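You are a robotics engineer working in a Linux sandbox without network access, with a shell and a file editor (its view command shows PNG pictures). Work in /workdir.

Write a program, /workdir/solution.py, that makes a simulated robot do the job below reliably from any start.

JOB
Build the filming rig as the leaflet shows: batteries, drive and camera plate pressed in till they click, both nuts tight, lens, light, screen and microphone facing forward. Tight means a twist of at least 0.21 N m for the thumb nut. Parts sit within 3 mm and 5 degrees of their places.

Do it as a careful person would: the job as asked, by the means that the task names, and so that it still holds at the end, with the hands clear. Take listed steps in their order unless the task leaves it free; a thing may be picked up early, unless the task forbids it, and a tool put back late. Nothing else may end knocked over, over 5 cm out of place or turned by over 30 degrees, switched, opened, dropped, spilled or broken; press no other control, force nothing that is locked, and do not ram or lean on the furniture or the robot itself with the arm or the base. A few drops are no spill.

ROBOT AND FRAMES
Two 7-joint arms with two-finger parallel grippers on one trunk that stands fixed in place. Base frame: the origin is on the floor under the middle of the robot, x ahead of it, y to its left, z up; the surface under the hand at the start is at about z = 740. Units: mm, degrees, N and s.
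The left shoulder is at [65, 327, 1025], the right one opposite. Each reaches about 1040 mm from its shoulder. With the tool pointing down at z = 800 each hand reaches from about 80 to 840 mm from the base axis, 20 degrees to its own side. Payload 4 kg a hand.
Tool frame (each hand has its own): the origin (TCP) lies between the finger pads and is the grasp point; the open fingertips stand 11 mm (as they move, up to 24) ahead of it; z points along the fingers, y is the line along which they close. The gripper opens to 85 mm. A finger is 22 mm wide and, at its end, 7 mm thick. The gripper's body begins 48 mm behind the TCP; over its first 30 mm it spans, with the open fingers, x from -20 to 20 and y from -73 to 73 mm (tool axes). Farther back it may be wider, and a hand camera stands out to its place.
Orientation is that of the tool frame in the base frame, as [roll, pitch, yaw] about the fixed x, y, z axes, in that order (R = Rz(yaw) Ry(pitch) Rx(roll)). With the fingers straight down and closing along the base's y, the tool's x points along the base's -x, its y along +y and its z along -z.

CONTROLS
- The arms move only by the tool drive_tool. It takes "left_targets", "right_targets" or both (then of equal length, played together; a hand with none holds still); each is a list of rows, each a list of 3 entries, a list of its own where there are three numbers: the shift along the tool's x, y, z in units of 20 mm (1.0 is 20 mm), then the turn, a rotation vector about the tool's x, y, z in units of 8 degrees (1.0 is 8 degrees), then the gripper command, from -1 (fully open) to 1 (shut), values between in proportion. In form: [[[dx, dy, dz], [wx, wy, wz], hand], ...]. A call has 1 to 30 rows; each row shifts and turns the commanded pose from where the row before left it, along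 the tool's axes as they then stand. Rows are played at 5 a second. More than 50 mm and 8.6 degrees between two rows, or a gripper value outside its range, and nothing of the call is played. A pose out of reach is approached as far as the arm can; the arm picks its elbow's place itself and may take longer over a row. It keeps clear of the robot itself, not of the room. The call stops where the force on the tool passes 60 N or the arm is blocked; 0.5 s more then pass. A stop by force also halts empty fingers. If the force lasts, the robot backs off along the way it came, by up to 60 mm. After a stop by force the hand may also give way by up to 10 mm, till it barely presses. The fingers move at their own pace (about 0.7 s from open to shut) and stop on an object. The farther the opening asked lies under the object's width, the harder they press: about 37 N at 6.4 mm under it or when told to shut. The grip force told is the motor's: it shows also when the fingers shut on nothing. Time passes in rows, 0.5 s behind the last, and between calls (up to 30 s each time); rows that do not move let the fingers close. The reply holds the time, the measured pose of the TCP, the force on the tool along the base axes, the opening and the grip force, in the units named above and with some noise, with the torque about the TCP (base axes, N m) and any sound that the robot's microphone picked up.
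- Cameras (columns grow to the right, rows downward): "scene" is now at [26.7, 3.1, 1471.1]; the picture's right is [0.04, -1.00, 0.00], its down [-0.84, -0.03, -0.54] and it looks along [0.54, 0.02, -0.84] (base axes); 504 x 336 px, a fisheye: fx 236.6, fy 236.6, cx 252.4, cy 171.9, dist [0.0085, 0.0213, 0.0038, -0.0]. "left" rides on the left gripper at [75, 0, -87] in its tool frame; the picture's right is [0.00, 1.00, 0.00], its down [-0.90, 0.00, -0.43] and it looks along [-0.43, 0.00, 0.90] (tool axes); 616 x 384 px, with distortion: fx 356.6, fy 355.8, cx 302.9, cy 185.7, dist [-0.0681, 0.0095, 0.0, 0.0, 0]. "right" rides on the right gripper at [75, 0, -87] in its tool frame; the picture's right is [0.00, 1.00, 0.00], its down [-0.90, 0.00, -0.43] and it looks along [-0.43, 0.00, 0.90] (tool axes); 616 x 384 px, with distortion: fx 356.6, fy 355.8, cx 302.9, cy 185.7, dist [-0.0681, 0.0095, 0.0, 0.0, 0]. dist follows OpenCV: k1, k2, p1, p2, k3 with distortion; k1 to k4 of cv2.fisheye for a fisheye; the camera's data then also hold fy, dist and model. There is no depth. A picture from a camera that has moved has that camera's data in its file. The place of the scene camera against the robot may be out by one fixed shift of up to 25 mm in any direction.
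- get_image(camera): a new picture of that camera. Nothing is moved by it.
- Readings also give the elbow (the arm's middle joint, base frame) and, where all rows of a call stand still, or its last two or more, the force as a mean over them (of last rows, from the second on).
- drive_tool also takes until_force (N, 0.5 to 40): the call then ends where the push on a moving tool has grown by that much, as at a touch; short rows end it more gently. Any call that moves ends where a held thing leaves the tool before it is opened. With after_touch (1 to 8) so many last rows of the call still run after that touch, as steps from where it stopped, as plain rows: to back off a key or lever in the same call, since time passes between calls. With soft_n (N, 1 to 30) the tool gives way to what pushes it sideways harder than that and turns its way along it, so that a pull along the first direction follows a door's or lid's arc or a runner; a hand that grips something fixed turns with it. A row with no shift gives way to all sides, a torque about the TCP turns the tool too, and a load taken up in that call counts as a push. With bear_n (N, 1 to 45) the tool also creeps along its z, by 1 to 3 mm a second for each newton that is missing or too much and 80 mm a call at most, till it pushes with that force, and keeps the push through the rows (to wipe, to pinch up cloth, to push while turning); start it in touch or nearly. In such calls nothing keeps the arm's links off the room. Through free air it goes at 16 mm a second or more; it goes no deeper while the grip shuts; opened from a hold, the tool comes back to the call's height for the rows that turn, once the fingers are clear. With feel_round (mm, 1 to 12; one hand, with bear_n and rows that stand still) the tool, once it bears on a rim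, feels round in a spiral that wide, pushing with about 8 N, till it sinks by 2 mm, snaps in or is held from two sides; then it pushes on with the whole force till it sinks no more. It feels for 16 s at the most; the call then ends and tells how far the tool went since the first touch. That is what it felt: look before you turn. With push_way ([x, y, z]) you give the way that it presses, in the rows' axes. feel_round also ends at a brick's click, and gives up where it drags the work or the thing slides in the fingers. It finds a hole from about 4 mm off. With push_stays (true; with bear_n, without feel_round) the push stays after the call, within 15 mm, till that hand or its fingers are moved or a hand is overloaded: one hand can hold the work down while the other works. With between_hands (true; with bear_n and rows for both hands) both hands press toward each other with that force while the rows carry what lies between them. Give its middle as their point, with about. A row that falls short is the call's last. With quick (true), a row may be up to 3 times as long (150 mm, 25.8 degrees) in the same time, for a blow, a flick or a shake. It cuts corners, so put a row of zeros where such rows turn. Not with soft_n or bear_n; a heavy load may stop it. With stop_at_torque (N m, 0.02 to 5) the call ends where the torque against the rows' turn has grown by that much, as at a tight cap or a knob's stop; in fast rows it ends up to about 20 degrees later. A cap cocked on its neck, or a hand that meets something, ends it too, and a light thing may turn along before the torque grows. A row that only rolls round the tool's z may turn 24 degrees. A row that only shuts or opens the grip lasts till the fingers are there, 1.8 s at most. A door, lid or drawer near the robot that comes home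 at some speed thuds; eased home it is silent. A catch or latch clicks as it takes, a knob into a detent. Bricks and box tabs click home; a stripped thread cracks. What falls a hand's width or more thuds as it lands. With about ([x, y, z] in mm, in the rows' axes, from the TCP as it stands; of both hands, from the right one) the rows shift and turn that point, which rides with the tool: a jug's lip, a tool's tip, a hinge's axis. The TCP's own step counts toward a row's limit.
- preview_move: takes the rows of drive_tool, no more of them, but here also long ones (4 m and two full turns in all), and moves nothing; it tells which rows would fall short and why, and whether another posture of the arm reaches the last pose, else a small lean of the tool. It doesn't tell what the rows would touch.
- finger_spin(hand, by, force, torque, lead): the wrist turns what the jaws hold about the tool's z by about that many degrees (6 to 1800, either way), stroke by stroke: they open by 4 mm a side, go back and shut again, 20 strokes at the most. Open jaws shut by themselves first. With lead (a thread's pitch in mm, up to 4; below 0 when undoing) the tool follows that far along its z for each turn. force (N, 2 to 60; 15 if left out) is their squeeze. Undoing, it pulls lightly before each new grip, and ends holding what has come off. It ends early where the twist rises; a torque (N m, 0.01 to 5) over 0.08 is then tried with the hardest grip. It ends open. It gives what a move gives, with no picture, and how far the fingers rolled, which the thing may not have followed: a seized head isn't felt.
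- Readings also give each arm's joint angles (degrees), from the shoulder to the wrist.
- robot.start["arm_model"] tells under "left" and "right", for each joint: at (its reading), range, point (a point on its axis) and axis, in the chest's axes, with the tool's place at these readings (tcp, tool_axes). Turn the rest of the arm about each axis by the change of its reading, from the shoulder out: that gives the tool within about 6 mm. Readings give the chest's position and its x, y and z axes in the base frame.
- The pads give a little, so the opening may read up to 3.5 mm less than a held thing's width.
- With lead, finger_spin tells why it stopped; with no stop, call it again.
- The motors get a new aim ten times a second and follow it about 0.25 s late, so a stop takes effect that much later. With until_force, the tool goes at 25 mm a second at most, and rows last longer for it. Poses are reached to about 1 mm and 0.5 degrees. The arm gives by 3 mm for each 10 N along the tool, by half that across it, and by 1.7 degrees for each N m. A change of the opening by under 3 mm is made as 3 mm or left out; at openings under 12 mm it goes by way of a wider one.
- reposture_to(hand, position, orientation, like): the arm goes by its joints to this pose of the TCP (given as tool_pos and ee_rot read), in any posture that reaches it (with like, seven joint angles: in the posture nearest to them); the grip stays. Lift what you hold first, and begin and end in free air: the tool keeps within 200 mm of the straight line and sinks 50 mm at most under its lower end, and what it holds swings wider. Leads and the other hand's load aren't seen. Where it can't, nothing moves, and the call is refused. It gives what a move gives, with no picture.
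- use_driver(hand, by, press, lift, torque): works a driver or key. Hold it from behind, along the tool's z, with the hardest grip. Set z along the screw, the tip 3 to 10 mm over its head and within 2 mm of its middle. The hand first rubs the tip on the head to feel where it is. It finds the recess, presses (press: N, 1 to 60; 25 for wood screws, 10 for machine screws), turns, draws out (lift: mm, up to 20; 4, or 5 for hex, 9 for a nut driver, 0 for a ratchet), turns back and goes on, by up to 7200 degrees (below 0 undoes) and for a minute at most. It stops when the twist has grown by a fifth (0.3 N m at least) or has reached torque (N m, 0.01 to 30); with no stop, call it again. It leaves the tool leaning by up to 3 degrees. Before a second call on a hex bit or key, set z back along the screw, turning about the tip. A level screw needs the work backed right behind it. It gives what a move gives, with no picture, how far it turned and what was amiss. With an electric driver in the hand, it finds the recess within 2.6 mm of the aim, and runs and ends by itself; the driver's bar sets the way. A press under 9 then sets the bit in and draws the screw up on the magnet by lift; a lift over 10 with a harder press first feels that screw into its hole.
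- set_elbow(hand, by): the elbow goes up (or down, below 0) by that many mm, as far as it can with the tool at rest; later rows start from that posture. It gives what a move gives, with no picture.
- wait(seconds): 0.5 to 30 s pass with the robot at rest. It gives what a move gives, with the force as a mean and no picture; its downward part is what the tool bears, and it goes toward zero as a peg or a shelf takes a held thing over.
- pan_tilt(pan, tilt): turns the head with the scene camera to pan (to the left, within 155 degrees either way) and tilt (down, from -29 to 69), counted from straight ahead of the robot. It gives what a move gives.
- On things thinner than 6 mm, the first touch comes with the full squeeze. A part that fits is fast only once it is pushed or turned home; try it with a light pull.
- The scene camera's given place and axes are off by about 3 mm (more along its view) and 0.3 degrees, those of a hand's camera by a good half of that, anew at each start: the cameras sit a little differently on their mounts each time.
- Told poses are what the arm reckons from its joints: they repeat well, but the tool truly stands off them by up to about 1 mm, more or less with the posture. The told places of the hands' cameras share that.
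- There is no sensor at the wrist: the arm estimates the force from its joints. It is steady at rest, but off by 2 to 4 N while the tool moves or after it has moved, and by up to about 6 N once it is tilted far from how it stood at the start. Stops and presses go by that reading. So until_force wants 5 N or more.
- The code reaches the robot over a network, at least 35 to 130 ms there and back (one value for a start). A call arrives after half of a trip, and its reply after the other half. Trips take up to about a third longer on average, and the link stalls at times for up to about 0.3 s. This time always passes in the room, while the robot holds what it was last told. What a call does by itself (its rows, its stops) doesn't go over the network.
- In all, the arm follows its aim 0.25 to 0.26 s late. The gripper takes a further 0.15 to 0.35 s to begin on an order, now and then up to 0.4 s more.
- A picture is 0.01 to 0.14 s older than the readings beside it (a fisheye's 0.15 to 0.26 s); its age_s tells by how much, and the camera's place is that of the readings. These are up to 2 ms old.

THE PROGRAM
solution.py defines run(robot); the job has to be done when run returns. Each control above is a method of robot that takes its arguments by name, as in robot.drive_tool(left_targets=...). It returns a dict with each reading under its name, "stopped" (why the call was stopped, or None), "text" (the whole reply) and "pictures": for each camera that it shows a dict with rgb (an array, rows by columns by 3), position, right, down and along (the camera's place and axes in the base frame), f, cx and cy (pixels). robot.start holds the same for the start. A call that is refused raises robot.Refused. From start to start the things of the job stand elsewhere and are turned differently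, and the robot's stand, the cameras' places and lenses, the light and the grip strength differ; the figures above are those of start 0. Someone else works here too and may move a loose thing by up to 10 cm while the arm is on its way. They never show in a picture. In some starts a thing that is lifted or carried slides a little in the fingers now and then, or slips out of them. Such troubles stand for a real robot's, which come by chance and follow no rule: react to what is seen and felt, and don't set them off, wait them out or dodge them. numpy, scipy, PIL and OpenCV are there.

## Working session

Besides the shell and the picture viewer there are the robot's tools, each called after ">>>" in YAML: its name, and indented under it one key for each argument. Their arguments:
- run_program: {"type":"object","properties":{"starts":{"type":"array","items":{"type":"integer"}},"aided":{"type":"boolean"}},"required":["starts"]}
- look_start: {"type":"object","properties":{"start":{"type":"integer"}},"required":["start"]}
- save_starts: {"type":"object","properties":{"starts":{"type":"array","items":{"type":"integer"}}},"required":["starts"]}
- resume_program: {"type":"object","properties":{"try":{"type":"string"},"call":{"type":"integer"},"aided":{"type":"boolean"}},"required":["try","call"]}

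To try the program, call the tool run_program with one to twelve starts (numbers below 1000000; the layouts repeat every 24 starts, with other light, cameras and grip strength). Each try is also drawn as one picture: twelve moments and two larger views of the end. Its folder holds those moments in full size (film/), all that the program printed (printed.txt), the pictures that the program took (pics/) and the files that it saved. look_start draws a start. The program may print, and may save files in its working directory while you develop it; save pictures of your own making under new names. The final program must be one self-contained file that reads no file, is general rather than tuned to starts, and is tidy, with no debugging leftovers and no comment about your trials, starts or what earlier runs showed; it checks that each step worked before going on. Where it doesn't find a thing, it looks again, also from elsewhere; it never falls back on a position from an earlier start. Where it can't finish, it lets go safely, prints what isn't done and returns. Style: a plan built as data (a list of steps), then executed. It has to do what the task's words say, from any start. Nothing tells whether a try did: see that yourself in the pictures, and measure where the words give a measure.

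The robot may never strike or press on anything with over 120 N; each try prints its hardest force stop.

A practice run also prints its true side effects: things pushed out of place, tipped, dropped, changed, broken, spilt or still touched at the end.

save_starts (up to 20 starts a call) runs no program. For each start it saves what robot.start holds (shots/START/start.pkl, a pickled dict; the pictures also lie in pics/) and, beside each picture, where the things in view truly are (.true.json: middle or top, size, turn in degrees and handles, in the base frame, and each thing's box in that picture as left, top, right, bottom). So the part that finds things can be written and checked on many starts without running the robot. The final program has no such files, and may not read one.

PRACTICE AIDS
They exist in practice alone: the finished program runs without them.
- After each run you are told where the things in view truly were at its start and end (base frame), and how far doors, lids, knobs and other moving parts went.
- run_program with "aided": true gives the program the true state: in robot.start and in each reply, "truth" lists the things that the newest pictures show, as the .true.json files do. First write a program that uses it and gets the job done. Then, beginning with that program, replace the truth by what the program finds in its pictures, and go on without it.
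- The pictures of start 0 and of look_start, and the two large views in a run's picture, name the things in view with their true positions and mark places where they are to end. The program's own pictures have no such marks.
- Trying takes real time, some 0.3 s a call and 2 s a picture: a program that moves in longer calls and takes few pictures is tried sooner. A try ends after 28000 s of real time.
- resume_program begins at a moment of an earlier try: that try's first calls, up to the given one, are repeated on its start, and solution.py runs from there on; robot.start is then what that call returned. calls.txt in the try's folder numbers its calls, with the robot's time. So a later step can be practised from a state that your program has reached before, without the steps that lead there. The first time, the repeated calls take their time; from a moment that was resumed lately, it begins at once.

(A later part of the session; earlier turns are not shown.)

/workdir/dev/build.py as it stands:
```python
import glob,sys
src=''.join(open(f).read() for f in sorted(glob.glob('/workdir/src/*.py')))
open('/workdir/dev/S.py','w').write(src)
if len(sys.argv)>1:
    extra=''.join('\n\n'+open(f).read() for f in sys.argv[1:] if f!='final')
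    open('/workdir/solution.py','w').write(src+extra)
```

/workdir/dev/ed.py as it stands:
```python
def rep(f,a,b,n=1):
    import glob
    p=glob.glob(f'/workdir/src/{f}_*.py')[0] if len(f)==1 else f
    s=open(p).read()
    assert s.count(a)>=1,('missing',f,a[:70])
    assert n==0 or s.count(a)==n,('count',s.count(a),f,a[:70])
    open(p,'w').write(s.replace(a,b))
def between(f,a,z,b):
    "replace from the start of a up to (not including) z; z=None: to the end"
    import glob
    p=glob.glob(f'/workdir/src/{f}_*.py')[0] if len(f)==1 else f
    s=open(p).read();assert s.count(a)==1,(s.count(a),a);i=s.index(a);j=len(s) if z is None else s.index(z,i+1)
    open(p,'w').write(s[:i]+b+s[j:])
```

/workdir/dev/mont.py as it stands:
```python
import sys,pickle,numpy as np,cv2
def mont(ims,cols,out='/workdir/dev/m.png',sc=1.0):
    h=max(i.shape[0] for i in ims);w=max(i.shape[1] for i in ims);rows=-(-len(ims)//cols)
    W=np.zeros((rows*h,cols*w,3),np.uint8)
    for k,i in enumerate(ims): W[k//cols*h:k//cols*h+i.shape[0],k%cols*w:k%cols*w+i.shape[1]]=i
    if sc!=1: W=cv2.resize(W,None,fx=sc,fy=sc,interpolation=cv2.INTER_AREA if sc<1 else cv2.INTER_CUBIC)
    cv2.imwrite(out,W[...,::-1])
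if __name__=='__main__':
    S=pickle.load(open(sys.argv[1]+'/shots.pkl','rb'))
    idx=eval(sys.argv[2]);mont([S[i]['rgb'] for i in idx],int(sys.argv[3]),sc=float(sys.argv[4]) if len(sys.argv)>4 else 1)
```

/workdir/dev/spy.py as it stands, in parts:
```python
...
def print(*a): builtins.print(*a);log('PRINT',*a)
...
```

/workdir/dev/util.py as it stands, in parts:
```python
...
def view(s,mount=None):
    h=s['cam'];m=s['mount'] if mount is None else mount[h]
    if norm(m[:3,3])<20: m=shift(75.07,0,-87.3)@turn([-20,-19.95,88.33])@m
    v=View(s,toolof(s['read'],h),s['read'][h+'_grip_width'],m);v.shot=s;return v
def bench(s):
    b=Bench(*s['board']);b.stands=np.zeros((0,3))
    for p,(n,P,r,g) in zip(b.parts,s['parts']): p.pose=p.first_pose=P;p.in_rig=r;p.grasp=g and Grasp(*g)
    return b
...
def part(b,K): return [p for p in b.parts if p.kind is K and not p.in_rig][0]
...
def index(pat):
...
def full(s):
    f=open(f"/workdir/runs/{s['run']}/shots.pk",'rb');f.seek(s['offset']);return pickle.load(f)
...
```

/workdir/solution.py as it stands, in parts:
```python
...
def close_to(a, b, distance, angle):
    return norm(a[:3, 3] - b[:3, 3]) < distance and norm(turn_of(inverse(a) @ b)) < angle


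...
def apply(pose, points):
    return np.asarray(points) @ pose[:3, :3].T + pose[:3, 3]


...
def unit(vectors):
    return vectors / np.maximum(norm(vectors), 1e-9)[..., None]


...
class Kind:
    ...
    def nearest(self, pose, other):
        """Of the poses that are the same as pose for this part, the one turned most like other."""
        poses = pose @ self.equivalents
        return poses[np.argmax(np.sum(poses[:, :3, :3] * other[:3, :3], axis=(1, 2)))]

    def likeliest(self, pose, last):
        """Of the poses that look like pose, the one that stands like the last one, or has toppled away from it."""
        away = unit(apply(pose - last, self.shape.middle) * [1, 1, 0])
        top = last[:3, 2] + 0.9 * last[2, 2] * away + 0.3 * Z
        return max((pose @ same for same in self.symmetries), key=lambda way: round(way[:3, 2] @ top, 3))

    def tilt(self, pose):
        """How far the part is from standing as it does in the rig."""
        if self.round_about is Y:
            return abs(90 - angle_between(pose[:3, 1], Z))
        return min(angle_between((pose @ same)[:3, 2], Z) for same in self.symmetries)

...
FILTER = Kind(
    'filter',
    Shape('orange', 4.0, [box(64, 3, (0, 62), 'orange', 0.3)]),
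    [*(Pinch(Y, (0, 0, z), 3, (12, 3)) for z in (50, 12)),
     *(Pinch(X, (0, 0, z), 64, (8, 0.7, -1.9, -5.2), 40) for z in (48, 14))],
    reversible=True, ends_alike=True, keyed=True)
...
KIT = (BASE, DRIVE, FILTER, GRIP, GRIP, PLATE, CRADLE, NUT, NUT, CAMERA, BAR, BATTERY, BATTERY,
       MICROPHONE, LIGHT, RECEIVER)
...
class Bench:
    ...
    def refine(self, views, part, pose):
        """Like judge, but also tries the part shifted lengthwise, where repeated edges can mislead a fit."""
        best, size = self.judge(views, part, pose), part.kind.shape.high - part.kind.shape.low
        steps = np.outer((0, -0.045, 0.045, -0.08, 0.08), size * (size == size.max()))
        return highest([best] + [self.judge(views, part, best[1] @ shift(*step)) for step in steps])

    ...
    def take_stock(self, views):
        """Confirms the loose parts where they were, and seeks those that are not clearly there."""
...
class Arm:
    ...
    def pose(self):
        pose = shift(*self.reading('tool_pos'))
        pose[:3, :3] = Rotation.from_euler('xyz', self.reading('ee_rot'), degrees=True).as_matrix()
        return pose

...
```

```bash
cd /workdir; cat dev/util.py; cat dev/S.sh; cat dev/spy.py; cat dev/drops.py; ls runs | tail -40
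```

```text
import sys,pickle,glob,time
sys.path.insert(0,'/workdir/dev')
from S import *
from mont import mont
np.set_printoptions(precision=2,suppress=True,linewidth=170)
def toolof(r,h):
    T=shift(*r[h+'_tool_pos']);T[:3,:3]=Rotation.from_euler('xyz',r[h+'_ee_rot'],degrees=True).as_matrix();return T
def mkview(s,mount=None):
    h=s['cam'];v=View(s,toolof(s['read'],h),s['read'][h+'_grip_width'],mount[h] if mount else np.eye(4));v.shot=s;return v
def load(d): return pickle.load(open(sorted(glob.glob(f'/workdir/runs/{d}/shots.pkl'))[-1],'rb'))
def ortho(v,pose,xr,yr,z,res):
    gx,gy=np.meshgrid(np.arange(*xr,res),np.arange(yr[1],yr[0],-res))
    px,_=v.project(apply(pose,np.dstack([gx,gy,gx*0+z])))
    return cv2.remap(v.rgb,px.astype(np.float32),None,cv2.INTER_CUBIC)
def draw(v,items,size=400,crop=True,gam=0.8,others=(),sc=1):
    P=[]
    for sh,po in items:
        t=Tracing(v,sh,po,others,1);P.append(v.project(t.world)[0])
    A=np.vstack(P) if P else np.zeros((0,2))
    if crop and len(A):
        c=(A.max(0)+A.min(0))/2;r=(A.max(0)-A.min(0)).max()/2+10;k=size/2/r;o=size/2-k*c;dim=(size,size)
    elif crop: k=size/616;o=np.zeros(2);dim=(size,size)
    else: k=sc;o=np.zeros(2);dim=(int(616*sc),int(384*sc))
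    im=cv2.warpAffine(v.rgb,np.array([[k,0,o[0]],[0,k,o[1]]],float),dim,flags=cv2.INTER_CUBIC)
    im=(255*(im/255.)**gam).astype(np.uint8)
    for p in A*k+o: cv2.circle(im,(int(p[0]*16),int(p[1]*16)),14,(255,0,255) if not crop else (255,255,0),-1,cv2.LINE_AA,4)
    return im
KN={'rig base':BASE,'rig battery':BATTERY,'video drive':DRIVE,'camera plate':PLATE,'video camera':CAMERA,'wooden grip':GRIP,'top bar':BAR,'thumb nut':NUT,'video light':LIGHT,'sound receiver':RECEIVER,'microphone cradle':CRADLE,'warm filter':FILTER,'microphone':MICROPHONE}
def truepose(t): return shift(*t['centre'])@turn(Z*t['yaw'])@shift(*-KN[t['name']].shape.middle)
def loadk(d):
    f=open(sorted(glob.glob(f'/workdir/runs/{d}/shots.pk'))[-1],'rb');L=[]
    while 1:
        try: L.append(pickle.load(f))
        except EOFError: return L
def view(s,mount=None):
    h=s['cam'];m=s['mount'] if mount is None else mount[h]
    if norm(m[:3,3])<20: m=shift(75.07,0,-87.3)@turn([-20,-19.95,88.33])@m
    v=View(s,toolof(s['read'],h),s['read'][h+'_grip_width'],m);v.shot=s;return v
def bench(s):
    b=Bench(*s['board']);b.stands=np.zeros((0,3))
    for p,(n,P,r,g) in zip(b.parts,s['parts']): p.pose=p.first_pose=P;p.in_rig=r;p.grasp=g and Grasp(*g)
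    return b
def resurvey(S):
    V=[view(s) for s in S if 'survey' in s['where']][:20];b=Bench();b.find_board(V);b.find_rig(V)
    for h in SIDES: calibrate([v for v in V if v.shot['cam']==h],*b.base.body)
    b.move_rig(b.fit_rig(best_views(V,b.base.pose[:3,3],6))[1]);b.take_stock(V);return b,V
def lean(T): return None if T is None else round(angle_between(T[:3,2],-Z))
def dry(b):
    B=Builder.__new__(Builder);B.bench=b;got=[];B.take=got.append
    for st in PLAN:
        for k in range(4):
            t0=time.time()
            try: so=B.fetch(st,STOPOVER_COST*(1+3*k))
            except Setback as e: print('FAIL',e);return
            t=got[-1];r=Planner(b,t.part).reach(t.hand,so or B.target(st),t.grasp);P=r.tool@inverse(t.grasp.tool)
            if so or t.cost>75 or t.grasp.cost>20: print('  ',st.kind.name,t.hand[0],'cost',round(t.cost),'w',t.grasp.width,'g',t.grasp.cost,'pick',lean(t.pick.tool),round(t.pick.cost),'place',lean(r.tool),round(r.cost),('STOP',P[:3,3].round(),round(st.kind.tilt(P))) if so else round(B.height_over_seat(st,P)),f'{time.time()-t0:.0f}s')
            t.part.pose=P
            if not so: t.part.pose=B.seat(st);t.part.in_rig=True;break
def loadb(k):
    P,bo,h,st=pickle.load(open(f'/tmp/b{k}.pkl','rb'));b=Bench(bo,h);b.stands=st
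    for p,q in zip(b.parts,P): p.pose=p.first_pose=q
    return b
def at(S,n): return min(S,key=lambda s:abs(s['n']-n))
def held(s):
    b=bench(s);p=[p for p in b.parts if p.grasp][0];return b,p
def part(b,K): return [p for p in b.parts if p.kind is K and not p.in_rig][0]
def good(s,tol=3.5):
    "bench of a shot, and the parts whose believed pose agrees with the truth"
    b=bench(s);G=[];tool=toolof(s['read'],s['cam'])
    for p in b.parts:
        if p.pose is None: continue
        if p.grasp: p.pose=tool@inverse(p.grasp.tool)
        m=apply(p.pose,p.kind.shape.middle)
        if any(KN.get(t['name']) is p.kind and norm(m-t['centre'])<tol for t in s['truth'] or []): G.append(p)
    return b,G
def index(pat):
    "light index of all shots (no pixels); full(s) loads the picture"
    import os
    for d in sorted(glob.glob('/workdir/runs/'+pat)):
        if not os.path.exists(d+'/shots.pk'): continue
        if not os.path.exists(d+'/index.pk'):
            f=open(d+'/shots.pk','rb');L=[]
            while 1:
                o=f.tell()
                try: s=pickle.load(f)
                except EOFError: break
                del s['rgb'];s.update(run=d.split('/')[-1],offset=o);L.append(s)
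            pickle.dump(L,open(d+'/index.pk','wb'))
        yield from pickle.load(open(d+'/index.pk','rb'))
def full(s):
    f=open(f"/workdir/runs/{s['run']}/shots.pk",'rb');f.seek(s['offset']);return pickle.load(f)
def crop(s,p,r,size=240):
    v=view(s);px,ok=v.project(p)
    if not ok: return None
    k=size/2/(r*356/norm(v.eye-p));return cv2.warpAffine(v.rgb,np.array([[k,0,size/2-k*px[0]],[0,k,size/2-k*px[1]]]),(size,size),flags=cv2.INTER_CUBIC)
def pics(run,a,b):
    "views from a clean run's pics folder (calls a..b)"
    import json;V=[];M=shift(75.07,0,-87.3)@turn([-20,-19.95,88.33])
    for f in sorted(glob.glob(f'/workdir/runs/{run}/pics/*t.json'),key=lambda f:int(f.split('/')[-1].split('_')[0])):
        n,h=f.split('/')[-1][:-5].split('_')
        if a<=int(n)<=b:
            p=json.load(open(f));p['rgb']=cv2.imread(f[:-4]+'png')[...,::-1].copy();C=shift(*p['position']);C[:3,:3]=Rotation.from_matrix(np.array([p['right'],p['down'],p['along']]).T).as_matrix()
            v=View(p,C@inverse(M),85,M);v.shot={'cam':h,'n':int(n)};V.append(v)
    return V
def cropv(v,p,r,size=200):
    px,ok=v.project(np.array(p,float))
    if not ok: return None
    k=size/2/(r*356/norm(v.eye-p));return cv2.warpAffine(v.rgb,np.array([[k,0,size/2-k*px[0]],[0,k,size/2-k*px[1]]]),(size,size),flags=cv2.INTER_CUBIC)
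S() { sed 's/  */ /g; s/\[ /[/g; s/drive_ //; s/\(left\|right\)_targets=/n/; s/array//' | cut -c1-${1:-200}; }
export OMP_NUM_THREADS=1
T() { awk -v a=$2 -v b=$3 '$1>=a && $1<=b' /workdir/runs/$1/text.txt | sed 's/stopped in row \([0-9]*\) ([a-z]* hand): the force on the tool changed.*/TOUCH\1/; s/; the commanded pose.*//' | S ${4:-170}; }
L() { grep -v ' shot ' /workdir/runs/$1/log.txt | awk -v a=$2 -v b=$3 '$1>=a && $1<=b' | S ${4:-140}; }
Q() { L $1 $2 $3 ${4:-130} | grep -v ' rig \| board \|seek base\|REFUSED' | awk '!(/judge| fit /&&s[$1]++)' | sed 's/ [0-9]*s / /'; }
import pickle,time,os,sys,traceback,builtins
np.set_printoptions(precision=1,suppress=True,linewidth=200)
KN={'rig base':BASE,'rig battery':BATTERY,'video drive':DRIVE,'camera plate':PLATE,'video camera':CAMERA,'wooden grip':GRIP,'top bar':BAR,'thumb nut':NUT,'video light':LIGHT,'sound receiver':RECEIVER,'microphone cradle':CRADLE,'warm filter':FILTER,'microphone':MICROPHONE}
SPY=None
def log(*a):
    with open('log.txt','a') as f: builtins.print(f"{SPY.n} {SPY.last['clock']:.0f}s",*a,file=f)
def print(*a): builtins.print(*a);log('PRINT',*a)
def stack(): return '>'.join(f.name for f in traceback.extract_stack()[:-2] if f.name not in('<module>','run','f','w','command','play','<genexpr>','line','move','main','carry_out','bring','fetch','highest','real_run') and 'solution' in f.filename)
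class Spy:
    def __init__(s,r): s.r=r;s.start=r.start;s.Refused=r.Refused;s.shots=[];s.last=r.start;s.tag='';s.n=0;s.T=[]
    def __getattr__(s,n):
        def f(**k):
            t=time.time();s.n+=1
            try: d=getattr(s.r,n)(**k)
            except s.Refused: log('   REFUSED',stack(),{a:np.round(b).tolist() if isinstance(b,list) and len(b)<8 and 'targets' not in a else str(b)[:20] for a,b in k.items()});raise
            if n=='get_image':
                p=dict(d['pictures'][k['camera']]);p.update(truth=d.get('truth'),cam=k['camera'],tag=s.tag,where=stack(),n=s.n,read={k:v for k,v in s.last.items() if k not in('pictures','text','truth','arm_model')},
                  parts=[(q.kind.name,q.pose,q.in_rig,q.grasp and (q.grasp.tool,q.grasp.width)) for q in s.b.bench.parts],mount=s.b.arms[k['camera']].mount,board=(s.b.bench.board,s.b.bench.half))
                with open('shots.pk','ab') as g: pickle.dump(p,g)
                s.shots.append(0);s.T0=s.T;s.T=d.get('truth') or [];log('   shot',len(s.shots)-1,stack())
            else:
                s.last=d;h=k.get('hand') or ('left' if 'left_targets' in k else 'right')
                with open('text.txt','a') as g: builtins.print(s.n,d['clock'],stack(),h[0],n[:6],*[f'{a}={len(b) if "targets" in a else b}' for a,b in k.items() if a not in('hand','position','orientation','like','push_way')],np.array(d[h+'_tool_pos']),np.array(d[h+'_ee_rot']),'F',np.array(d[h+'_contact_force']),'w',d[h+'_grip_width'],*(['Tz',d[h+'_torque'][2]] if 'screw' in stack() else []),np.int32(d[h+'_joint angles']),(d['stopped'] or '')[:110],*re.findall('heard.*|fingers rolled.*|.*felt.*|.*first touch.*',d['text']),f'{time.time()-t:.0f}',file=g)
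            return d
        return f
def terr(K,P):
    T=[t for t in SPY.T if KN.get(t['name']) is K]
    if P is None or not T: return ''
    m=apply(P,K.shape.middle);t=min(T,key=lambda t:norm(m-t['centre']));dy=wrap(heading(P[:3,0])-t['yaw']) if K is not MICROPHONE else wrap(heading(P[:3,1])-90-t['yaw'])
    if K.reversible: dy=wrap(2*dy)/2
    return f"err {m-t['centre']} yaw {0 if K.round_about is Z else dy:.1f} tilt {K.tilt(P):.1f}/{t['tilt']}"
def wrapm(c,n,after):
    o=getattr(c,n)
    def w(*a,**k):
        t=time.process_time();r=o(*a,**k)
        try: after(r,time.process_time()-t,*a,**k)
        except Exception as e: log('SPYERR',n,repr(e))
        return r
    setattr(c,n,w)
def lean(T): return None if T is None else round(angle_between(T[:3,2],-Z))
wrapm(Bench,'refine',lambda r,t,b,v,p,q: 'seek' in stack() or log('   judge',p.kind.name,round(r[0],2),apply(r[1],p.kind.shape.middle),round(p.kind.tilt(r[1])),terr(p.kind,r[1])))
wrapm(Bench,'seek',lambda r,t,b,v,p,**k: log('   seek',p.kind.name,round(r[0],2),r[1] is not None and (apply(r[1],p.kind.shape.middle),round(p.kind.tilt(r[1]))),terr(p.kind,r[1]),f'{t:.0f}s'))
wrapm(Bench,'fit_rig',lambda r,t,b,*a: log('   rig',round(r[0],2),apply(r[1],b.base.pose[:3,3]),round(heading((r[1]@b.base.pose)[:,0]),2),terr(BASE,r[1]@b.base.pose)))
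wrapm(Bench,'find_board',lambda r,t,b,v: log('   board',b.board[:3,3],turn_of(b.board)[2].round(1),b.half))
wrapm(Planner,'transfer',lambda r,t,p,s0,g,*a: 'stopover' in stack() or log('   plan',p.kind.name,len(g.poses),round(r.cost,1),r.hand,r.grasp and (r.grasp.width,r.grasp.cost,lean(r.grasp.tool),lean(r.pick.tool),round(r.pick.cost),r.pick.opening),f'{t:.1f}s'))
wrapm(Handler,'calibrate_camera',lambda r,t,s,h,v: log('   mount',h,s.arm.mount[:3,3],turn_of(s.arm.mount).round(2).tolist()))
wrapm(Builder,'lower',lambda r,t,s,st,g,e: log('   lower',r,round(e,1),s.arm.pose[:3,3]-g[:3,3]))
wrapm(Builder,'press_top',lambda r,t,s,*a: log('   press_top',round(r,1),s.clicked))
SC=[]
_scored=scored
def scored(*a,**k):
    r=_scored(*a,**k);SC.append(r);del SC[:-40]
    if sys._getframe(1).f_code.co_name in('screw_down','follow_rig') or stack().endswith('inspect'):
        K=[K for K in KIT if K.shape is a[1]][0];log('   fit',stack(),K.name,round(r[0],2),(inverse(a[2])@r[1])[:3,3],turn_of(inverse(a[2])@r[1]),terr(K,r[1]))
    return r
_ls=Handler.load_is_steady
def w(s,v):
    p=s.arm.load;g=p.grasp;b=copy.copy(v);b.blockers=v.blockers[:1];F=lambda: round(fit([b],[(g.appearance,p.pose)],(),(.01,)*6,(0.5,),v.tool)[1],2)
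    f=F();r=_ls(s,v);d=inverse(v.tool)@p.pose@g.tool
    log('   held' if r else '   SLID',p.kind.name,f,F(),apply(d,Z*10)-Z*10,turn_of(d),terr(p.kind,p.pose));return r
Handler.load_is_steady=w
_co=Builder.carry_out
def w(s,step):
    SPY.b=s;SPY.tag=step.title;log("STEP",step.title);return _co(s,step)
Builder.carry_out=w
real_run=run
def run(robot):
    global SPY
    SPY=Spy(robot);t=time.time()
    try: real_run(SPY)
    except Exception as e: log(traceback.format_exc());builtins.print('CRASH',repr(e)[:100])
    d=robot.get_image(camera='scene');pickle.dump(d.get('truth'),open('end.pkl','wb'))
    log('END',round(time.time()-t),'cpu',round(time.process_time()))
def quick(s,step,part):
    if part.grasp: s.start_thread();s.let_go()
PLAN[8].finish=PLAN[9].finish=quick
_take=Handler.take;DROPPED=set()
def w(s,t):
    if any(p.kind is GRIP and p.first_pose is not None and GRIP.tilt(p.first_pose)>60 for p in s.bench.parts): DROPPED.add(GRIP)
    _take(s,t);a=s.arm;p=a.load
    if not p or p.kind in DROPPED or p.kind not in (GRIP,FILTER): return
    DROPPED.add(p.kind);rng=np.random.default_rng(int(abs(a.pose[0,3])*100));mode=rng.random()<.4
    print('DROP',p.kind.name,'still' if mode else 'moving')
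    if mode: a.move(within_reach(a.hand,shift(z=rng.uniform(50,190))@a.aim));a.set_opening(a.width+20)
    else:
        s.climb();d=unit((s.bench.board[:3,3]-a.aim[:3,3])*[1,1,0]);a.opening=min(a.width+20,85);a.line(shift(*(80*d))@a.aim,stride=12)
    a.set_opening(0);raise Setback('dropped')
Handler.take=w
023_start136
023_start137
023_start138
023_start139
023_start140
023_start141
023_start142
023_start143
024_start144
024_start145
024_start146
024_start147
024_start148
024_start149
024_start150
024_start151
024_start152
024_start153
024_start154
024_start155
025_start156
025_start157
025_start158
025_start159
025_start160
025_start161
025_start162
025_start163
025_start164
025_start165
025_start166
025_start167
026_start168
026_start169
026_start170
026_start171
026_start172
026_start173
026_start178
026_start202
```

```bash
cd /workdir/dev; . ./S.sh; for r in 168 171; do echo == $r; grep -v ' shot ' ../runs/026_start$r/log.txt | grep -i "filter" | S 170; done
```

```text
== 168
64 150s seek filter 0.62 (([530.7, 425.1, 779.1]), 0) err [-0.3 0.1 0.1] yaw 0.0 tilt 0.0/0 6s
588 1004s STEP slide the filter into the light
588 1004s plan filter 12 33.1 left (3, 0.0, 0, 0, 0, 19) 0.2s
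598 1022s judge filter 0.83 [531.3 424.9 779. ] 0 err [0.3 -0.1 -0. ] yaw -0.0 tilt 0.0/0
604 1032s PRINT DROP filter still
607 1038s PRINT slide the filter into the light: dropped
652 1098s seek filter 0.42 (([529.2, 423.4, 779.4]), 89) err [0.2 0.4 0.4] yaw 77.8 tilt 89.3/3 4s
652 1098s plan filter 12 229.8 left (3, 0.0, 75, 16, 36, 19) 0.2s
652 1098s plan filter 49 inf None None 0.8s
661 1143s judge filter 0.62 [529.3 423.7 779.3] 90 err [0.3 0.7 0.3] yaw -84.6 tilt 89.7/3
661 1143s judge filter 0.39 [529.6 422.1 778.9] 0 err [0.6 -0.9 -0.1] yaw -0.5 tilt 0.0/3
661 1143s judge filter 0.39 [529.6 422.1 778.9] 0 err [0.6 -0.9 -0.1] yaw -0.5 tilt 0.0/3
661 1143s judge filter 0.39 [529.6 422.1 778.9] 0 err [0.6 -0.9 -0.1] yaw -0.5 tilt 0.0/3
661 1143s judge filter 0.39 [529.6 422.1 778.9] 0 err [0.6 -0.9 -0.1] yaw -0.5 tilt 0.0/3
671 1163s held filter 0.65 0.65 [0. -0. 0.] [0. 0. 0.] err [0.6 0. 0. ] yaw -4.5 tilt 0.2/90
674 1166s held filter 0.63 0.63 [0. -0. 0.] [0. 0. 0.] err [-0. 0. -0.2] yaw -3.5 tilt 0.2/90
690 1187s fit let_rest>inspect filter 0.63 [1. 0.4 0.4] [-0.2 -0.2 0.6] err [-0.3 -0.3 1.7] yaw -88.7 tilt 0.5/90
690 1187s fit let_rest>inspect filter 0.23 [1.2 1.4 -0.1] [-0.6 0.1 1.7] err [0.3 2.7 13.3] yaw -87.3 tilt 0.4/90
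== 171
64 140s seek filter 0.62 (([685.2, 250.4, 778.9]), 0) 5s
692 1138s STEP slide the filter into the light
692 1138s plan filter 12 52.3 left (3, 0.0, 15, 15, 8, 19) 0.2s
702 1157s judge filter 0.84 [685.6 250.2 779. ] 0 err [0.6 0.2 -0. ] yaw 0.0 tilt 0.0/0
708 1166s PRINT DROP filter still
711 1170s PRINT slide the filter into the light: dropped
756 1226s seek filter 0.42 (([682. , 249. , 778.2]), 90) err [0. -0. -0.8] yaw 85.7 tilt 89.8/3 4s
756 1226s plan filter 12 180.1 right (3, 22.0, 45, 45, 52, 19) 0.2s
756 1226s plan filter 49 157.2 right (3, 22.0, 45, 45, 52, 19) 0.2s
767 1271s judge filter 0.52 [681.8 249.1 777.8] 89 err [-0.2 0.1 -1.2] yaw 75.9 tilt 89.3/3
767 1271s judge filter 0.5 [680.2 247.3 778.9] 0 err [-1.8 -1.7 -0.1] yaw -0.4 tilt 0.0/3
767 1271s judge filter 0.5 [680.2 247.3 778.9] 0 err [-1.8 -1.7 -0.1] yaw -0.4 tilt 0.0/3
767 1271s judge filter 0.5 [680.2 247.3 778.9] 0 err [-1.8 -1.7 -0.1] yaw -0.4 tilt 0.0/3
767 1271s judge filter 0.5 [680.2 247.3 778.9] 0 err [-1.8 -1.7 -0.1] yaw -0.4 tilt 0.0/3
779 1292s held filter 0.59 0.59 [0. -0. 0.] [0. -0. 0.] err [-0.2 1.4 -1.3] yaw -1.6 tilt 0.2/91
782 1294s held filter 0.59 0.59 [-0. -0. -0.] [0. 0. 0.] err [-1.3 1.2 -0.7] yaw -2.7 tilt 0.1/91
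798 1313s fit let_rest>inspect filter 0.38 [0.1 1. 1.1] [-0. 0.1 0.4] err [-1.4 -0.9 1.1] yaw 65.7 tilt 0.2/90
798 1313s fit let_rest>inspect filter 0.34 [0.2 1.9 -0.8] [-0.4 -0.1 -0.4] err [-0.4 0.9 6.4] yaw 65.4 tilt 0.5/90
```

```bash
cd /workdir/dev; . ./S.sh; for r in 169 170 172 173 178 202; do echo == $r; grep -v ' shot ' ../runs/026_start$r/log.txt | grep -i "filter" | grep "seek\|judge\|PRINT" | S 130; done
```

```text
== 169
64 146s seek filter 0.55 (([592.8, 293.7, 779.2]), 0) err [-0.2 -0.3 0.2] yaw -0.2 tilt 0.0/0 6s
720 1251s judge filter 0.82 [593.9 293.3 779. ] 0 err [-0.1 -0.7 0. ] yaw -0.0 tilt 0.0/0
726 1261s PRINT DROP filter moving
729 1266s PRINT slide the filter into the light: dropped
773 1326s seek filter 0.59 (([565.3, 299.5, 761.8]), 89) err [0.3 -0.5 1.8] yaw 0.6 tilt 88.7/90 2s
785 1374s judge filter 0.62 [565. 299.2 760.3] 89 err [0. -0.8 0.3] yaw 0.5 tilt 89.5/90
785 1374s judge filter 0.45 [565.6 300. 762. ] 73 err [0.6 -0. 2. ] yaw -89.9 tilt 72.6/90
785 1374s judge filter 0.45 [565.6 300. 762. ] 73 err [0.6 -0. 2. ] yaw -89.9 tilt 72.6/90
785 1374s judge filter 0.45 [565.6 300. 762. ] 73 err [0.6 -0. 2. ] yaw -89.9 tilt 72.6/90
785 1374s judge filter 0.45 [565.6 300. 762. ] 73 err [0.6 -0. 2. ] yaw -89.9 tilt 72.6/90
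788 1382s PRINT slide the filter into the light: the fingers did not close on the filter
845 1482s judge filter 0.5 [570.8 300. 761.2] 90 err [-0.2 0. 0.2] yaw -0.3 tilt 90.0/90
845 1482s judge filter 0.35 [570.4 300.3 764.2] 90 err [-0.6 0.3 3.2] yaw 89.8 tilt 90.0/90
845 1482s judge filter 0.35 [570.4 300.3 764.2] 90 err [-0.6 0.3 3.2] yaw 89.8 tilt 90.0/90
845 1482s judge filter 0.35 [570.4 300.3 764.2] 90 err [-0.6 0.3 3.2] yaw 89.8 tilt 90.0/90
845 1482s judge filter 0.35 [570.4 300.3 764.2] 90 err [-0.6 0.3 3.2] yaw 89.8 tilt 90.0/90
== 170
64 149s seek filter 0.56 (([684.3, 250.3, 779.1]), 0) err [-0.7 0.3 0.1] yaw 0.1 tilt 0.0/0 6s
682 1192s judge filter 0.85 [685.6 250.1 779. ] 0 err [0.6 0.1 -0. ] yaw 0.1 tilt 0.0/0
688 1202s PRINT DROP filter still
691 1207s PRINT slide the filter into the light: dropped
736 1266s seek filter 0.54 (([684.7, 250.5, 779.1]), 0) err [-0.3 0.5 0.1] yaw 0.2 tilt 0.0/0 4s
746 1298s judge filter 0.89 [685.1 250.2 778.9] 0 err [0.1 0.2 -0.1] yaw 0.4 tilt 0.0/0
== 172
64 146s seek filter 0.5 (([634.3, 300. , 779.1]), 0) err [-0.7 -0. 0.1] yaw 0.2 tilt 0.0/0 5s
596 1069s judge filter 0.85 [634.7 299.1 778.9] 0 err [-0.3 -0.9 -0.1] yaw 0.1 tilt 0.0/0
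602 1079s PRINT DROP filter moving
605 1085s PRINT slide the filter into the light: dropped
649 1139s seek filter 0.64 (([610.3, 235.5, 749.6]), 90) err [0.3 -0.5 0.6] yaw -0.5 tilt 90.0/90 5s
662 1192s judge filter 0.64 [610.4 234.7 749.9] 90 err [0.4 -1.3 0.9] yaw -0.4 tilt 90.0/90
662 1192s judge filter 0.35 [611.6 233.3 749.4] 90 err [1.6 -2.7 0.4] yaw 89.6 tilt 90.0/90
662 1192s judge filter 0.35 [611.6 233.3 749.4] 90 err [1.6 -2.7 0.4] yaw 89.6 tilt 90.0/90
662 1192s judge filter 0.35 [611.6 233.3 749.4] 90 err [1.6 -2.7 0.4] yaw 89.6 tilt 90.0/90
662 1192s judge filter 0.35 [611.6 233.3 749.4] 90 err [1.6 -2.7 0.4] yaw 89.6 tilt 90.0/90
669 1205s PRINT slide the filter into the light: stopped in row 5 (left hand): the held thing left the tool; the commanded pose is
714 1264s seek filter 0.52 (([613.8, 265. , 757.2]), 79) err [-0.2 -0. 1.2] yaw 0.2 tilt 79.5/102 4s
723 1306s judge filter 0.57 [613.6 264.9 757.2] 78 err [-0.4 -0.1 1.2] yaw 0.2 tilt 78.4/102
723 1306s judge filter 0.43 [613.6 266.7 760.5] 89 err [-0.4 1.7 4.5] yaw -89.7 tilt 89.4/102
723 1306s judge filter 0.43 [613.6 266.7 760.5] 89 err [-0.4 1.7 4.5] yaw -89.7 tilt 89.4/102
723 1306s judge filter 0.43 [613.6 266.7 760.5] 89 err [-0.4 1.7 4.5] yaw -89.7 tilt 89.4/102
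723 1306s judge filter 0.43 [613.6 266.7 760.5] 89 err [-0.4 1.7 4.5] yaw -89.7 tilt 89.4/102
746 1355s judge filter 0.39 [635.5 303. 779. ] 0 err [0.5 1. -0. ] yaw 0.1 tilt 0.0/177
== 173
64 142s seek filter 0.55 (([685. , 300.8, 779. ]), 0) err [0. 0.8 0. ] yaw -0.0 tilt 0.0/0 4s
595 1022s judge filter 0.84 [685.2 300.3 778.9] 0 err [0.2 0.3 -0.1] yaw -0.1 tilt 0.0/0
601 1031s PRINT DROP filter still
604 1035s PRINT slide the filter into the light: dropped
649 1088s seek filter 0.56 (([686. , 300.9, 779.1]), 0) err [0. 0.9 0.1] yaw -0.0 tilt 0.0/0 5s
659 1120s judge filter 0.81 [685.5 300.5 778.9] 0 err [-0.5 0.5 -0.1] yaw 0.0 tilt 0.0/0
== 178
64 158s seek filter 0.63 (([478.7, 339.9, 778.9]), 0) err [-0.3 -0.1 -0.1] yaw -0.2 tilt 0.0/0 6s
714 1335s judge filter 0.87 [478.6 339.8 778.9] 0 err [-0.4 -0.2 -0.1] yaw -0.3 tilt 0.0/0
720 1345s PRINT DROP filter still
723 1349s PRINT slide the filter into the light: dropped
768 1418s seek filter 0.64 (([478.4, 340. , 778.9]), 0) err [0.4 0. -0.1] yaw -0.4 tilt 0.0/0 3s
778 1448s judge filter 0.88 [478.1 339.9 778.9] 0 err [0.1 -0.1 -0.1] yaw -0.2 tilt 0.0/0
== 202
64 150s seek filter 0.65 (([477.9, 339.7, 779.1]), 0) err [-1.1 -0.3 0.1] yaw -0.3 tilt 0.0/0 6s
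722 1351s judge filter 0.85 [478.1 339.2 778.8] 0 err [-0.9 -0.8 -0.2] yaw -0.3 tilt 0.0/0
728 1360s PRINT DROP filter moving
731 1366s PRINT slide the filter into the light: dropped
775 1433s seek filter 0.63 (([457.7, 294.1, 749.6]), 90) err [-0.3 0.1 0.6] yaw -0.1 tilt 90.0/90 4s
788 1479s judge filter 0.69 [457.4 294.1 749.8] 90 err [-0.6 0.1 0.8] yaw 0.1 tilt 90.0/90
788 1479s judge filter 0.39 [458.3 293. 749.7] 90 err [0.3 -1. 0.7] yaw -90.0 tilt 90.0/90
788 1479s judge filter 0.39 [458.3 293. 749.7] 90 err [0.3 -1. 0.7] yaw -90.0 tilt 90.0/90
788 1479s judge filter 0.39 [458.3 293. 749.7] 90 err [0.3 -1. 0.7] yaw -90.0 tilt 90.0/90
788 1479s judge filter 0.39 [458.3 293. 749.7] 90 err [0.3 -1. 0.7] yaw -90.0 tilt 90.0/90
811 1531s judge filter 0.83 [478. 339.9 778.9] 0 err [0. -0.1 -0.1] yaw -0.2 tilt 0.0/180
```

```bash
cd /workdir/dev; cat > e1.py <<'EOF'
from ed import *
rep('c', '''        """Of the poses that look like pose, the one that stands like the last one, or has toppled away from it."""
        away = unit(apply(pose - last, self.shape.middle) * [1, 1, 0])
        top = last[:3, 2] + 0.9 * last[2, 2] * away + 0.3 * Z
        return max((pose @ same for same in self.symmetries), key=lambda way: round(way[:3, 2] @ top, 3))
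''', '''        """Of the poses that look like pose, the one that stands like the last one, or has toppled away from it.

        A nearly square sheet that stands on edge is taken to be upright.
        """
        away = unit(apply(pose - last, self.shape.middle) * [1, 1, 0])
        top = last[:3, 2] + 0.9 * last[2, 2] * away + 0.3 * Z
        righting = [flip for flip in self.flips if self.ends_alike and self.tilt(pose @ flip) < 35]
        return max((pose @ same for same in righting or self.symmetries), key=lambda way: round(way[:3, 2] @ top, 3))
''')
EOF
python3 e1.py; python3 build.py; cmp ../solution.py ../final_v2.txt && echo "solution still v2"
cat > t.py <<'EOF'
from util import *
print({k.name:len(k.flips) for k in KIT if k.ends_alike})
for run,a,b in (('026_start168',607,652),('026_start171',711,756),('026_start170',691,736),('026_start202',731,775),('026_start169',729,773)):
    I=[s for s in index(run) if a<=s['n']<=b and 'survey' in s['where']]
    V=[view(full(s)) for s in I];B=bench(I[-1]);p=part(B,FILTER)
    old=[s for s in index(run) if s['n']<a and dict((q[0],q[1]) for q in s['parts'])['filter'] is not None][-1]
    p.last_pose=p.first_pose=dict((q[0],q[1]) for q in old['parts'])['filter'];p.pose=None;p.grasp=None
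    B.take_stock(V);print(run,len(V),apply(p.pose,FILTER.shape.middle),'tilt',round(FILTER.tilt(p.pose),1),'up',p.pose[:3,2])
    W=[view(full(s)) for s in index(run) if b<s['n']<=b+12 and 'take' in s['where']]
    sc,po=B.refine(W,p,p.pose);print('   take',len(W),round(sc,2),round(FILTER.tilt(po),1),close_to(FILTER.nearest(po,p.pose),p.pose,5,6))
EOF
timeout 550 python3 t.py
```

```text
solution still v2
{'drive': 0, 'filter': 4, 'wooden grip': 0, 'thumb nut': 0}
026_start168 14 [529.2  423.39 779.36] tilt 3.5 up [-0.01 -0.06  1.  ]
   take 2 0.39 0.0 True
026_start171 14 [682.   248.99 778.19] tilt 3.5 up [-0.   -0.06  1.  ]
   take 3 0.5 0.0 True
026_start170 14 [684.69 250.55 779.1 ] tilt 0.0 up [ 0. -0.  1.]
   take 2 0.89 0.0 True
026_start202 14 [457.7  294.1  749.56] tilt 90.0 up [ 0.02 -1.   -0.  ]
   take 2 0.77 90.0 True
026_start169 14 [565.31 299.48 761.82] tilt 88.7 up [ 0.03  1.   -0.02]
   take 3 0.62 89.5 True
```

```bash
cd /workdir/dev; . ./S.sh; for r in 178 202; do echo == $r; grep -v ' shot ' ../runs/026_start$r/log.txt | grep -i "wooden\|STEP slide the .* grip\|lower" | grep -v " plan " | awk '$1>150 && $1<520' | S 150; done; cat ../runs/024_start154/printed.txt
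```

```text
== 178
162 354s lower True 0.0 [0.2 -0.1 1.2]
197 409s lower True 7.0 [-0.2 -0.2 3.2]
240 481s lower True 0.0 [0.6 0.2 -0.6]
248 488s STEP slide the left grip on
257 512s judge wooden grip 0.43 [571.7 33.6 798.1] 0 err [-0.3 -0.4 0.1] yaw 0.0 tilt 0.0/0
267 533s held wooden grip 0.44 0.41 [-0. 0. 0.] [-0. 0.1 0. ] err [0.6 -0.3 0.4] yaw 0.0 tilt 0.3/1
270 535s held wooden grip 0.48 0.5 [-0. -0. 0.] [0. -0. -0.] err [0.8 0. 0.5] yaw 0.0 tilt 0.1/1
274 545s lower True 0.0 [0.6 0. 0.9]
282 552s fit let_rest>inspect wooden grip 0.43 [0. 1.2 0.8] [0.2 -0.1 0. ] err [0.8 -0.3 0.4] yaw 0.0 tilt 0.2/0
282 552s fit let_rest>inspect wooden grip 0.44 [0.2 0.8 0.4] [0.2 -0.1 0. ] err [0.9 -0.3 0.9] yaw 0.0 tilt 0.1/0
282 552s STEP slide the right grip on
296 603s judge wooden grip 0.39 [662.7 -240.6 756.4] 90 err [-0.3 0.4 -0.6] yaw 0.0 tilt 90.0/90
306 620s held wooden grip 0.8 0.81 [0.1 0. -0. ] [-0. -0. 0.] err [-0.1 -0.7 -0.7] yaw 0.0 tilt 89.8/90
323 651s judge wooden grip 0.41 [441.8 240.4 764.5] 90 err [-0.2 -0.6 -0.5] yaw 0.0 tilt 90.0/90
333 673s SLID wooden grip 0.0 0.59 [2.8 -0.3 2.5] [-0. 35. -0.1] err [-9.4 -19.4 11.4] yaw 0.0 tilt 34.9/1
337 678s held wooden grip 0.53 0.56 [1.1 -0. -2.5] [-0. 0.1 -0. ] err [-11.4 -21.2 -0.8] yaw 0.0 tilt 0.3/35
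340 681s held wooden grip 0.51 0.6 [-0.3 0.2 -0.1] [0. -0.1 0. ] err [-11.1 -20.5 -0.6] yaw 0.0 tilt 0.3/35
345 714s lower True 0.0 [21.1 0.4 -1.3]
357 729s fit let_rest>inspect wooden grip 0.03 [0.1 0. -0.1] [0.2 -0. -0. ] err [-18.3 7.8 33.4] yaw 0.0 tilt 0.2/90
357 729s fit let_rest>inspect wooden grip 0.09 [2.1 0.8 -0. ] [0.6 -0.1 0. ] err [3.3 5.1 32.7] yaw 0.0 tilt 1.6/90
357 729s PRINT slide the right grip on: the wooden grip is not seen in its place
400 800s seek wooden grip 0.36 (([384.1, -169.9, 779.9]), 90) err [1.1 0.1 -0.1] yaw 0.0 tilt 90.0/90 4s
411 837s judge wooden grip 0.32 [384.2 -170. 780.6] 90 err [1.2 0. 0.6] yaw 0.0 tilt 90.0/90
421 862s held wooden grip 0.5 0.51 [0.1 -0. -0. ] [0. 0. 0.] err [1.7 -0.6 -0.7] yaw 0.0 tilt 15.1/15
424 866s held wooden grip 0.5 0.51 [0.2 -0. -0.2] [0. -0. 0.] err [1.1 -1.1 -0.5] yaw 0.0 tilt 0.1/0
428 875s lower True 0.0 [-0.1 -0.2 -0. ]
440 894s fit let_rest>inspect wooden grip 0.36 [-0.4 0.3 0.6] [0.5 -0.3 -0. ] err [1.2 0.4 0.1] yaw 0.0 tilt 0.6/0
440 894s fit let_rest>inspect wooden grip 0.36 [-0.8 0.4 0.6] [0.5 -0.2 -0. ] err [1.2 0.4 0.1] yaw 0.0 tilt 0.6/0
465 930s lower True 0.0 [-0.1 -0.3 1. ]
== 202
163 348s lower True 0.0 [-0.2 0. 1.6]
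198 402s lower True 7.0 [-0.2 0.1 3.5]
241 474s lower True 0.0 [0.3 0.2 -0.7]
249 481s STEP slide the left grip on
258 506s judge wooden grip 0.42 [571.3 34.3 798.1] 0 err [-0.7 0.3 0.1] yaw 0.0 tilt 0.0/0
268 526s held wooden grip 0.47 0.48 [-0.1 -0. 0. ] [-0. 0. 0.] err [0.2 0.1 -0.5] yaw 0.0 tilt 0.2/0
271 528s held wooden grip 0.57 0.57 [-0. -0. 0.] [-0. -0. 0.] err [0.1 0.4 -0.2] yaw 0.0 tilt 0.1/0
276 548s lower True 0.0 [0.8 0.2 0.3]
284 555s fit let_rest>inspect wooden grip 0.45 [0.6 0.4 0.3] [0.3 0. 0. ] err [0.1 -0.2 -0.3] yaw 0.0 tilt 0.3/0
284 555s fit let_rest>inspect wooden grip 0.45 [0.2 0.7 0.1] [1. 0.4 0. ] err [0.1 -0.2 -0.2] yaw 0.0 tilt 0.2/0
284 555s STEP slide the right grip on
298 605s judge wooden grip 0.44 [661.9 -240.3 756.4] 90 err [-1.1 0.7 -0.6] yaw 0.0 tilt 90.0/90
308 622s held wooden grip 0.8 0.8 [0.1 0.1 -0. ] [-0. -0. 0.] err [-0.7 -0.6 0.3] yaw 0.0 tilt 89.9/89
325 652s judge wooden grip 0.39 [443.3 240.7 764.6] 90 err [-0.7 -0.3 -0.4] yaw 0.0 tilt 90.0/90
335 675s SLID wooden grip 0.02 0.72 [2.6 -0.2 0.7] [-0. 26. -0.] err [-7.3 -12.4 6.7] yaw 0.0 tilt 25.9/1
339 679s SLID wooden grip 0.68 0.75 [1.6 0.2 -2.5] [0. 2.7 0. ] err [-8.3 -15.1 3.6] yaw 0.0 tilt 3.0/25
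342 682s held wooden grip 0.76 0.76 [-0. 0. 0.] [0. -0. 0.] err [-8.8 -15.6 2.7] yaw 0.0 tilt 0.1/28
345 685s held wooden grip 0.74 0.76 [-0.1 -0.1 0. ] [-0. 0. -0.] err [-8.8 -15.6 2.1] yaw 0.0 tilt 0.1/28
350 716s lower True 0.0 [22.5 14.8 2. ]
363 732s fit let_rest>inspect wooden grip 0.03 [0.2 -0.9 -0.1] [-0.2 0. 0. ] err [-27.9 -10.5 33.4] yaw 0.0 tilt 0.2/90
363 732s fit let_rest>inspect wooden grip 0.09 [-0.2 1.1 -0.3] [0.2 -0.1 0. ] err [-2.7 3.4 35.4] yaw 0.0 tilt 1.2/90
363 732s PRINT slide the right grip on: the wooden grip is not seen in its place
406 803s seek wooden grip 0.3 (([392.1, -150.5, 779.8]), 90) err [0.1 0.5 -0.2] yaw 0.0 tilt 90.0/90 4s
406 803s seek wooden grip 0.3 (([392.1, -150.5, 779.7]), 90) err [0.1 0.5 -0.3] yaw 0.0 tilt 90.0/90 4s
411 848s PRINT slide the right grip on: the wooden grip lay where it could not be gripped
456 912s seek wooden grip 0.38 (([392.8, -188.8, 779.7]), 90) err [0.8 0.2 -0.3] yaw 0.0 tilt 90.0/96 4s
467 946s judge wooden grip 0.3 [392.7 -189.9 781.2] 84 err [0.7 -0.9 1.2] yaw 0.0 tilt 84.4/96
479 966s judge wooden grip 0.28 [392.6 -189.5 780.6] 84 err [0.6 -0.5 0.6] yaw 0.0 tilt 83.8/96
489 991s held wooden grip 0.45 0.48 [-0. 0. 0.1] [-0. -0. -0.] err [0.4 -0.5 0.1] yaw 0.0 tilt 15.0/15
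492 994s held wooden grip 0.5 0.5 [-0. -0. 0.1] [-0. -0.1 -0. ] err [0.6 -1. -0.2] yaw 0.0 tilt 0.1/0
496 1010s lower True 0.0 [-0.7 -0.7 0.1]
508 1029s fit let_rest>inspect wooden grip 0.38 [-0.4 1.2 0.4] [0.3 -0.3 -0. ] err [1. 1.2 0.1] yaw 0.0 tilt 0.4/0
508 1029s fit let_rest>inspect wooden grip 0.38 [-0.7 0.1 0.3] [-0.2 -0.7 -0. ] err [1.1 1.2 0.2] yaw 0.0 tilt 0.4/0
stand the receiver in its shoe: stopped in row 5 (right hand): the held thing left the tool; the commanded pose is now the measured one
The rig is built.
```

```bash
cd /workdir/dev; . ./S.sh; L 026_start178 296 346 150 | grep -v " rig "; T 026_start178 322 346 190; sed -n '/^def as_seen/,/^def /p' ../src/d_sight.py
```

```text
296 603s judge wooden grip 0.39 [662.7 -240.6 756.4] 90 err [-0.3 0.4 -0.6] yaw 0.0 tilt 90.0/90
306 620s held wooden grip 0.8 0.81 [0.1 0. -0. ] [-0. -0. 0.] err [-0.1 -0.7 -0.7] yaw 0.0 tilt 89.8/90
309 627s plan wooden grip 12 172.6 left (33, 44.0, 60, 30, 43, 49) 0.4s
323 651s judge wooden grip 0.41 [441.8 240.4 764.5] 90 err [-0.2 -0.6 -0.5] yaw 0.0 tilt 90.0/90
333 673s SLID wooden grip 0.0 0.59 [2.8 -0.3 2.5] [-0. 35. -0.1] err [-9.4 -19.4 11.4] yaw 0.0 tilt 34.9/1
337 678s held wooden grip 0.53 0.56 [1.1 -0. -2.5] [-0. 0.1 -0. ] err [-11.4 -21.2 -0.8] yaw 0.0 tilt 0.3/35
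340 681s held wooden grip 0.51 0.6 [-0.3 0.2 -0.1] [0. -0.1 0. ] err [-11.1 -20.5 -0.6] yaw 0.0 tilt 0.3/35
345 714s lower True 0.0 [21.1 0.4 -1.3]
322 650.6 take>look>look l n1 [458.7 275.8 843.8] [-176.8 29.9 73.6] F [0.1 0.6 1.8] w 49.2 [-8 38 3 101 -30 62 -41] 1
324 652.2 take>set_opening l n2 [458.7 275.8 843.8] [-176.8 29.9 73.6] F [0.1 0.6 1.8] w 49.2 [-8 38 3 101 -30 62 -41] 1
325 655.6 take l n14 until_force=8.0 [454.2 276.6 779.9] [-176.9 29.9 74. ] F [0.5 1.8 0.7] w 49.2 [-9 45 2 103 -33 53 -35] 3
326 657.2 take>set_opening l n2 [454.2 276.7 779.9] [-176.9 29.9 74. ] F [0.5 1.8 0.7] w 32.0 [-9 45 2 103 -33 53 -35] 3
327 658.0 take>look l n1 [454.1 276.7 779.9] [-176.9 29.9 74.1] F [0.5 1.9 0.7] w 32.0 [-9 45 2 103 -33 53 -35] 3
329 659.8 take l n5 until_force=20 [454.2 277.3 800.2] [-176.9 29.8 74. ] F [-0.1 1.4 -0.8] w 32.0 [-9 43 3 103 -32 56 -37] 3
330 662.2 insert>fly_over>climb l n9 [454.1 276.9 1051.3] [-176.9 29.8 74. ] F [-0.2 0.8 -0.6] w 32.0 [-7 22 6 85 -26 91 -56] 3
331 672.1 insert>fly_over>swing_to>reposture l repost [373.1 -149.1 1163.4] [180. -60. -119.2] F [0.2 5.5 -2.2] w 32.0 [38 28 16 75 -67 89 105] 15
332 673.0 insert>check_approach>look>look l n1 [373.2 -149. 1163.7] [-179.9 -60. -119.2] F [0.2 5.5 -2.2] w 32.0 [38 28 16 75 -67 89 105] 1
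334 674.5 insert>fly_over>climb l n3 [372.8 -148.9 1185.2] [180. -60. -119.2] F [-0.3 3.4 -1.5] w 32.0 [38 28 15 73 -66 90 101] 2
335 677.4 insert>fly_over>swing_to>reposture l repost [372.4 -149.3 1059.8] [-179.7 -25.1 -119.3] F [-0.6 1.6 0.2] w 32.0 [44 30 0 68 -25 75 80] 4
336 678.3 insert>check_approach>look>look l n1 [372.3 -149.1 1059.9] [-179.7 -25.2 -119.3] F [-0.7 1.5 0.1] w 32.0 [44 30 0 68 -25 75 80] 1
338 680.0 insert>come_down l n3 [372.8 -150. 991.5] [-179.7 -25.2 -119.3] F [-0.1 -0.1 0.7] w 32.0 [43 32 -1 77 -26 65 85] 2
339 680.8 insert>check_approach>look>look l n1 [372.5 -149.8 991.1] [-179.7 -25.2 -119.3] F [-0.9 0.1 0.1] w 32.0 [43 32 -1 77 -26 65 85] 1
341 682.2 insert>settle l n1 [373.1 -150.2 979.5] [-179.7 -25.2 -119.2] F [0.6 0.1 0.8] w 32.0 [43 33 -1 78 -26 63 85] 2
342 685.7 insert>lower l n27 until_force=7.0 [373.1 -151.5 922.4] [-179.3 -25.3 -119.5] F [0. 0.3 0.6] w 32.0 [43 36 -1 83 -28 55 90] TOUCH14
343 702.9 insert>lower>bear_down l n4 bear_n=11 feel_round=2 [372.4 -151.8 921.8] [-178.9 -24.8 -119.6] F [2.7 1.3 8.2] w 32.0 [42 36 -3 83 -26 54 89] the left tool went since the first touc
344 704.0 insert>lower l n15 until_force=7.0 [372.7 -151.7 921.8] [-179.2 -25.2 -120. ] F [-0.7 0.5 1. ] w 32.0 [41 37 -4 83 -26 54 89] TOUCH2
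345 714.5 insert>lower>bear_down l n4 bear_n=18 feel_round=4 [393.8 -149.7 853. ] [178.3 -26.6 -116.6] F [1.3 -0.3 0.4] w 32.0 [37 44 -7 83 -28 49 93] stopped in row 4 (left hand): it sank a
346 715.9 let_rest>let_go>set_opening l n2 [393.8 -149.7 853. ] [178.3 -26.6 -116.6] F [-0.6 0.2 0.2] w 41.2 [37 44 -7 83 -28 49 93] 3
def as_seen(view, shape, pose):
    """A copy of a shape with its edges just where a view shows them, less those that it fails to show."""
    seen, kept = copy.copy(shape), np.ones(len(shape.edges[0]), bool)
    points = shape.edges[0].copy()
    for tracing in trace([view], [(shape, pose)], (), 3):
        gaps, trust = tracing.match(np.eye(4), 1.2)
        points[tracing.index] += (gaps / norm(tracing.slope) ** 2)[:, None] * tracing.slope @ pose[:3, :3]
        kept[tracing.index] = trust > 0.3
    seen.edges = [column[kept] for column in (points, *shape.edges[1:])]
    return seen


def nudge(step, pivot):
```

```bash
cd /workdir/dev; cat > t.py <<'EOF'
from util import *
ims=[]
for run,a,b in (('026_start178',323,337),('026_start202',325,339)):
    I=[s for s in index(run) if a<=s['n']<=b]
    print(run,[(s['n'],s['where'][-22:]) for s in I])
    for s in I[:3]: ims.append(cv2.resize(view(full(s)).rgb,(462,288)))
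cv2.imwrite('m.png',np.vstack([np.hstack(ims[:3]),np.hstack(ims[3:6])])[...,::-1])
EOF
python3 t.py
```

```text
026_start178 [(323, 'take>look>look'), (328, 'take>look'), (333, 'eck_approach>look>look'), (337, 'eck_approach>look>look')]
026_start202 [(325, 'take>look>look'), (330, 'take>look'), (335, 'eck_approach>look>look'), (339, 'eck_approach>look>look')]
```

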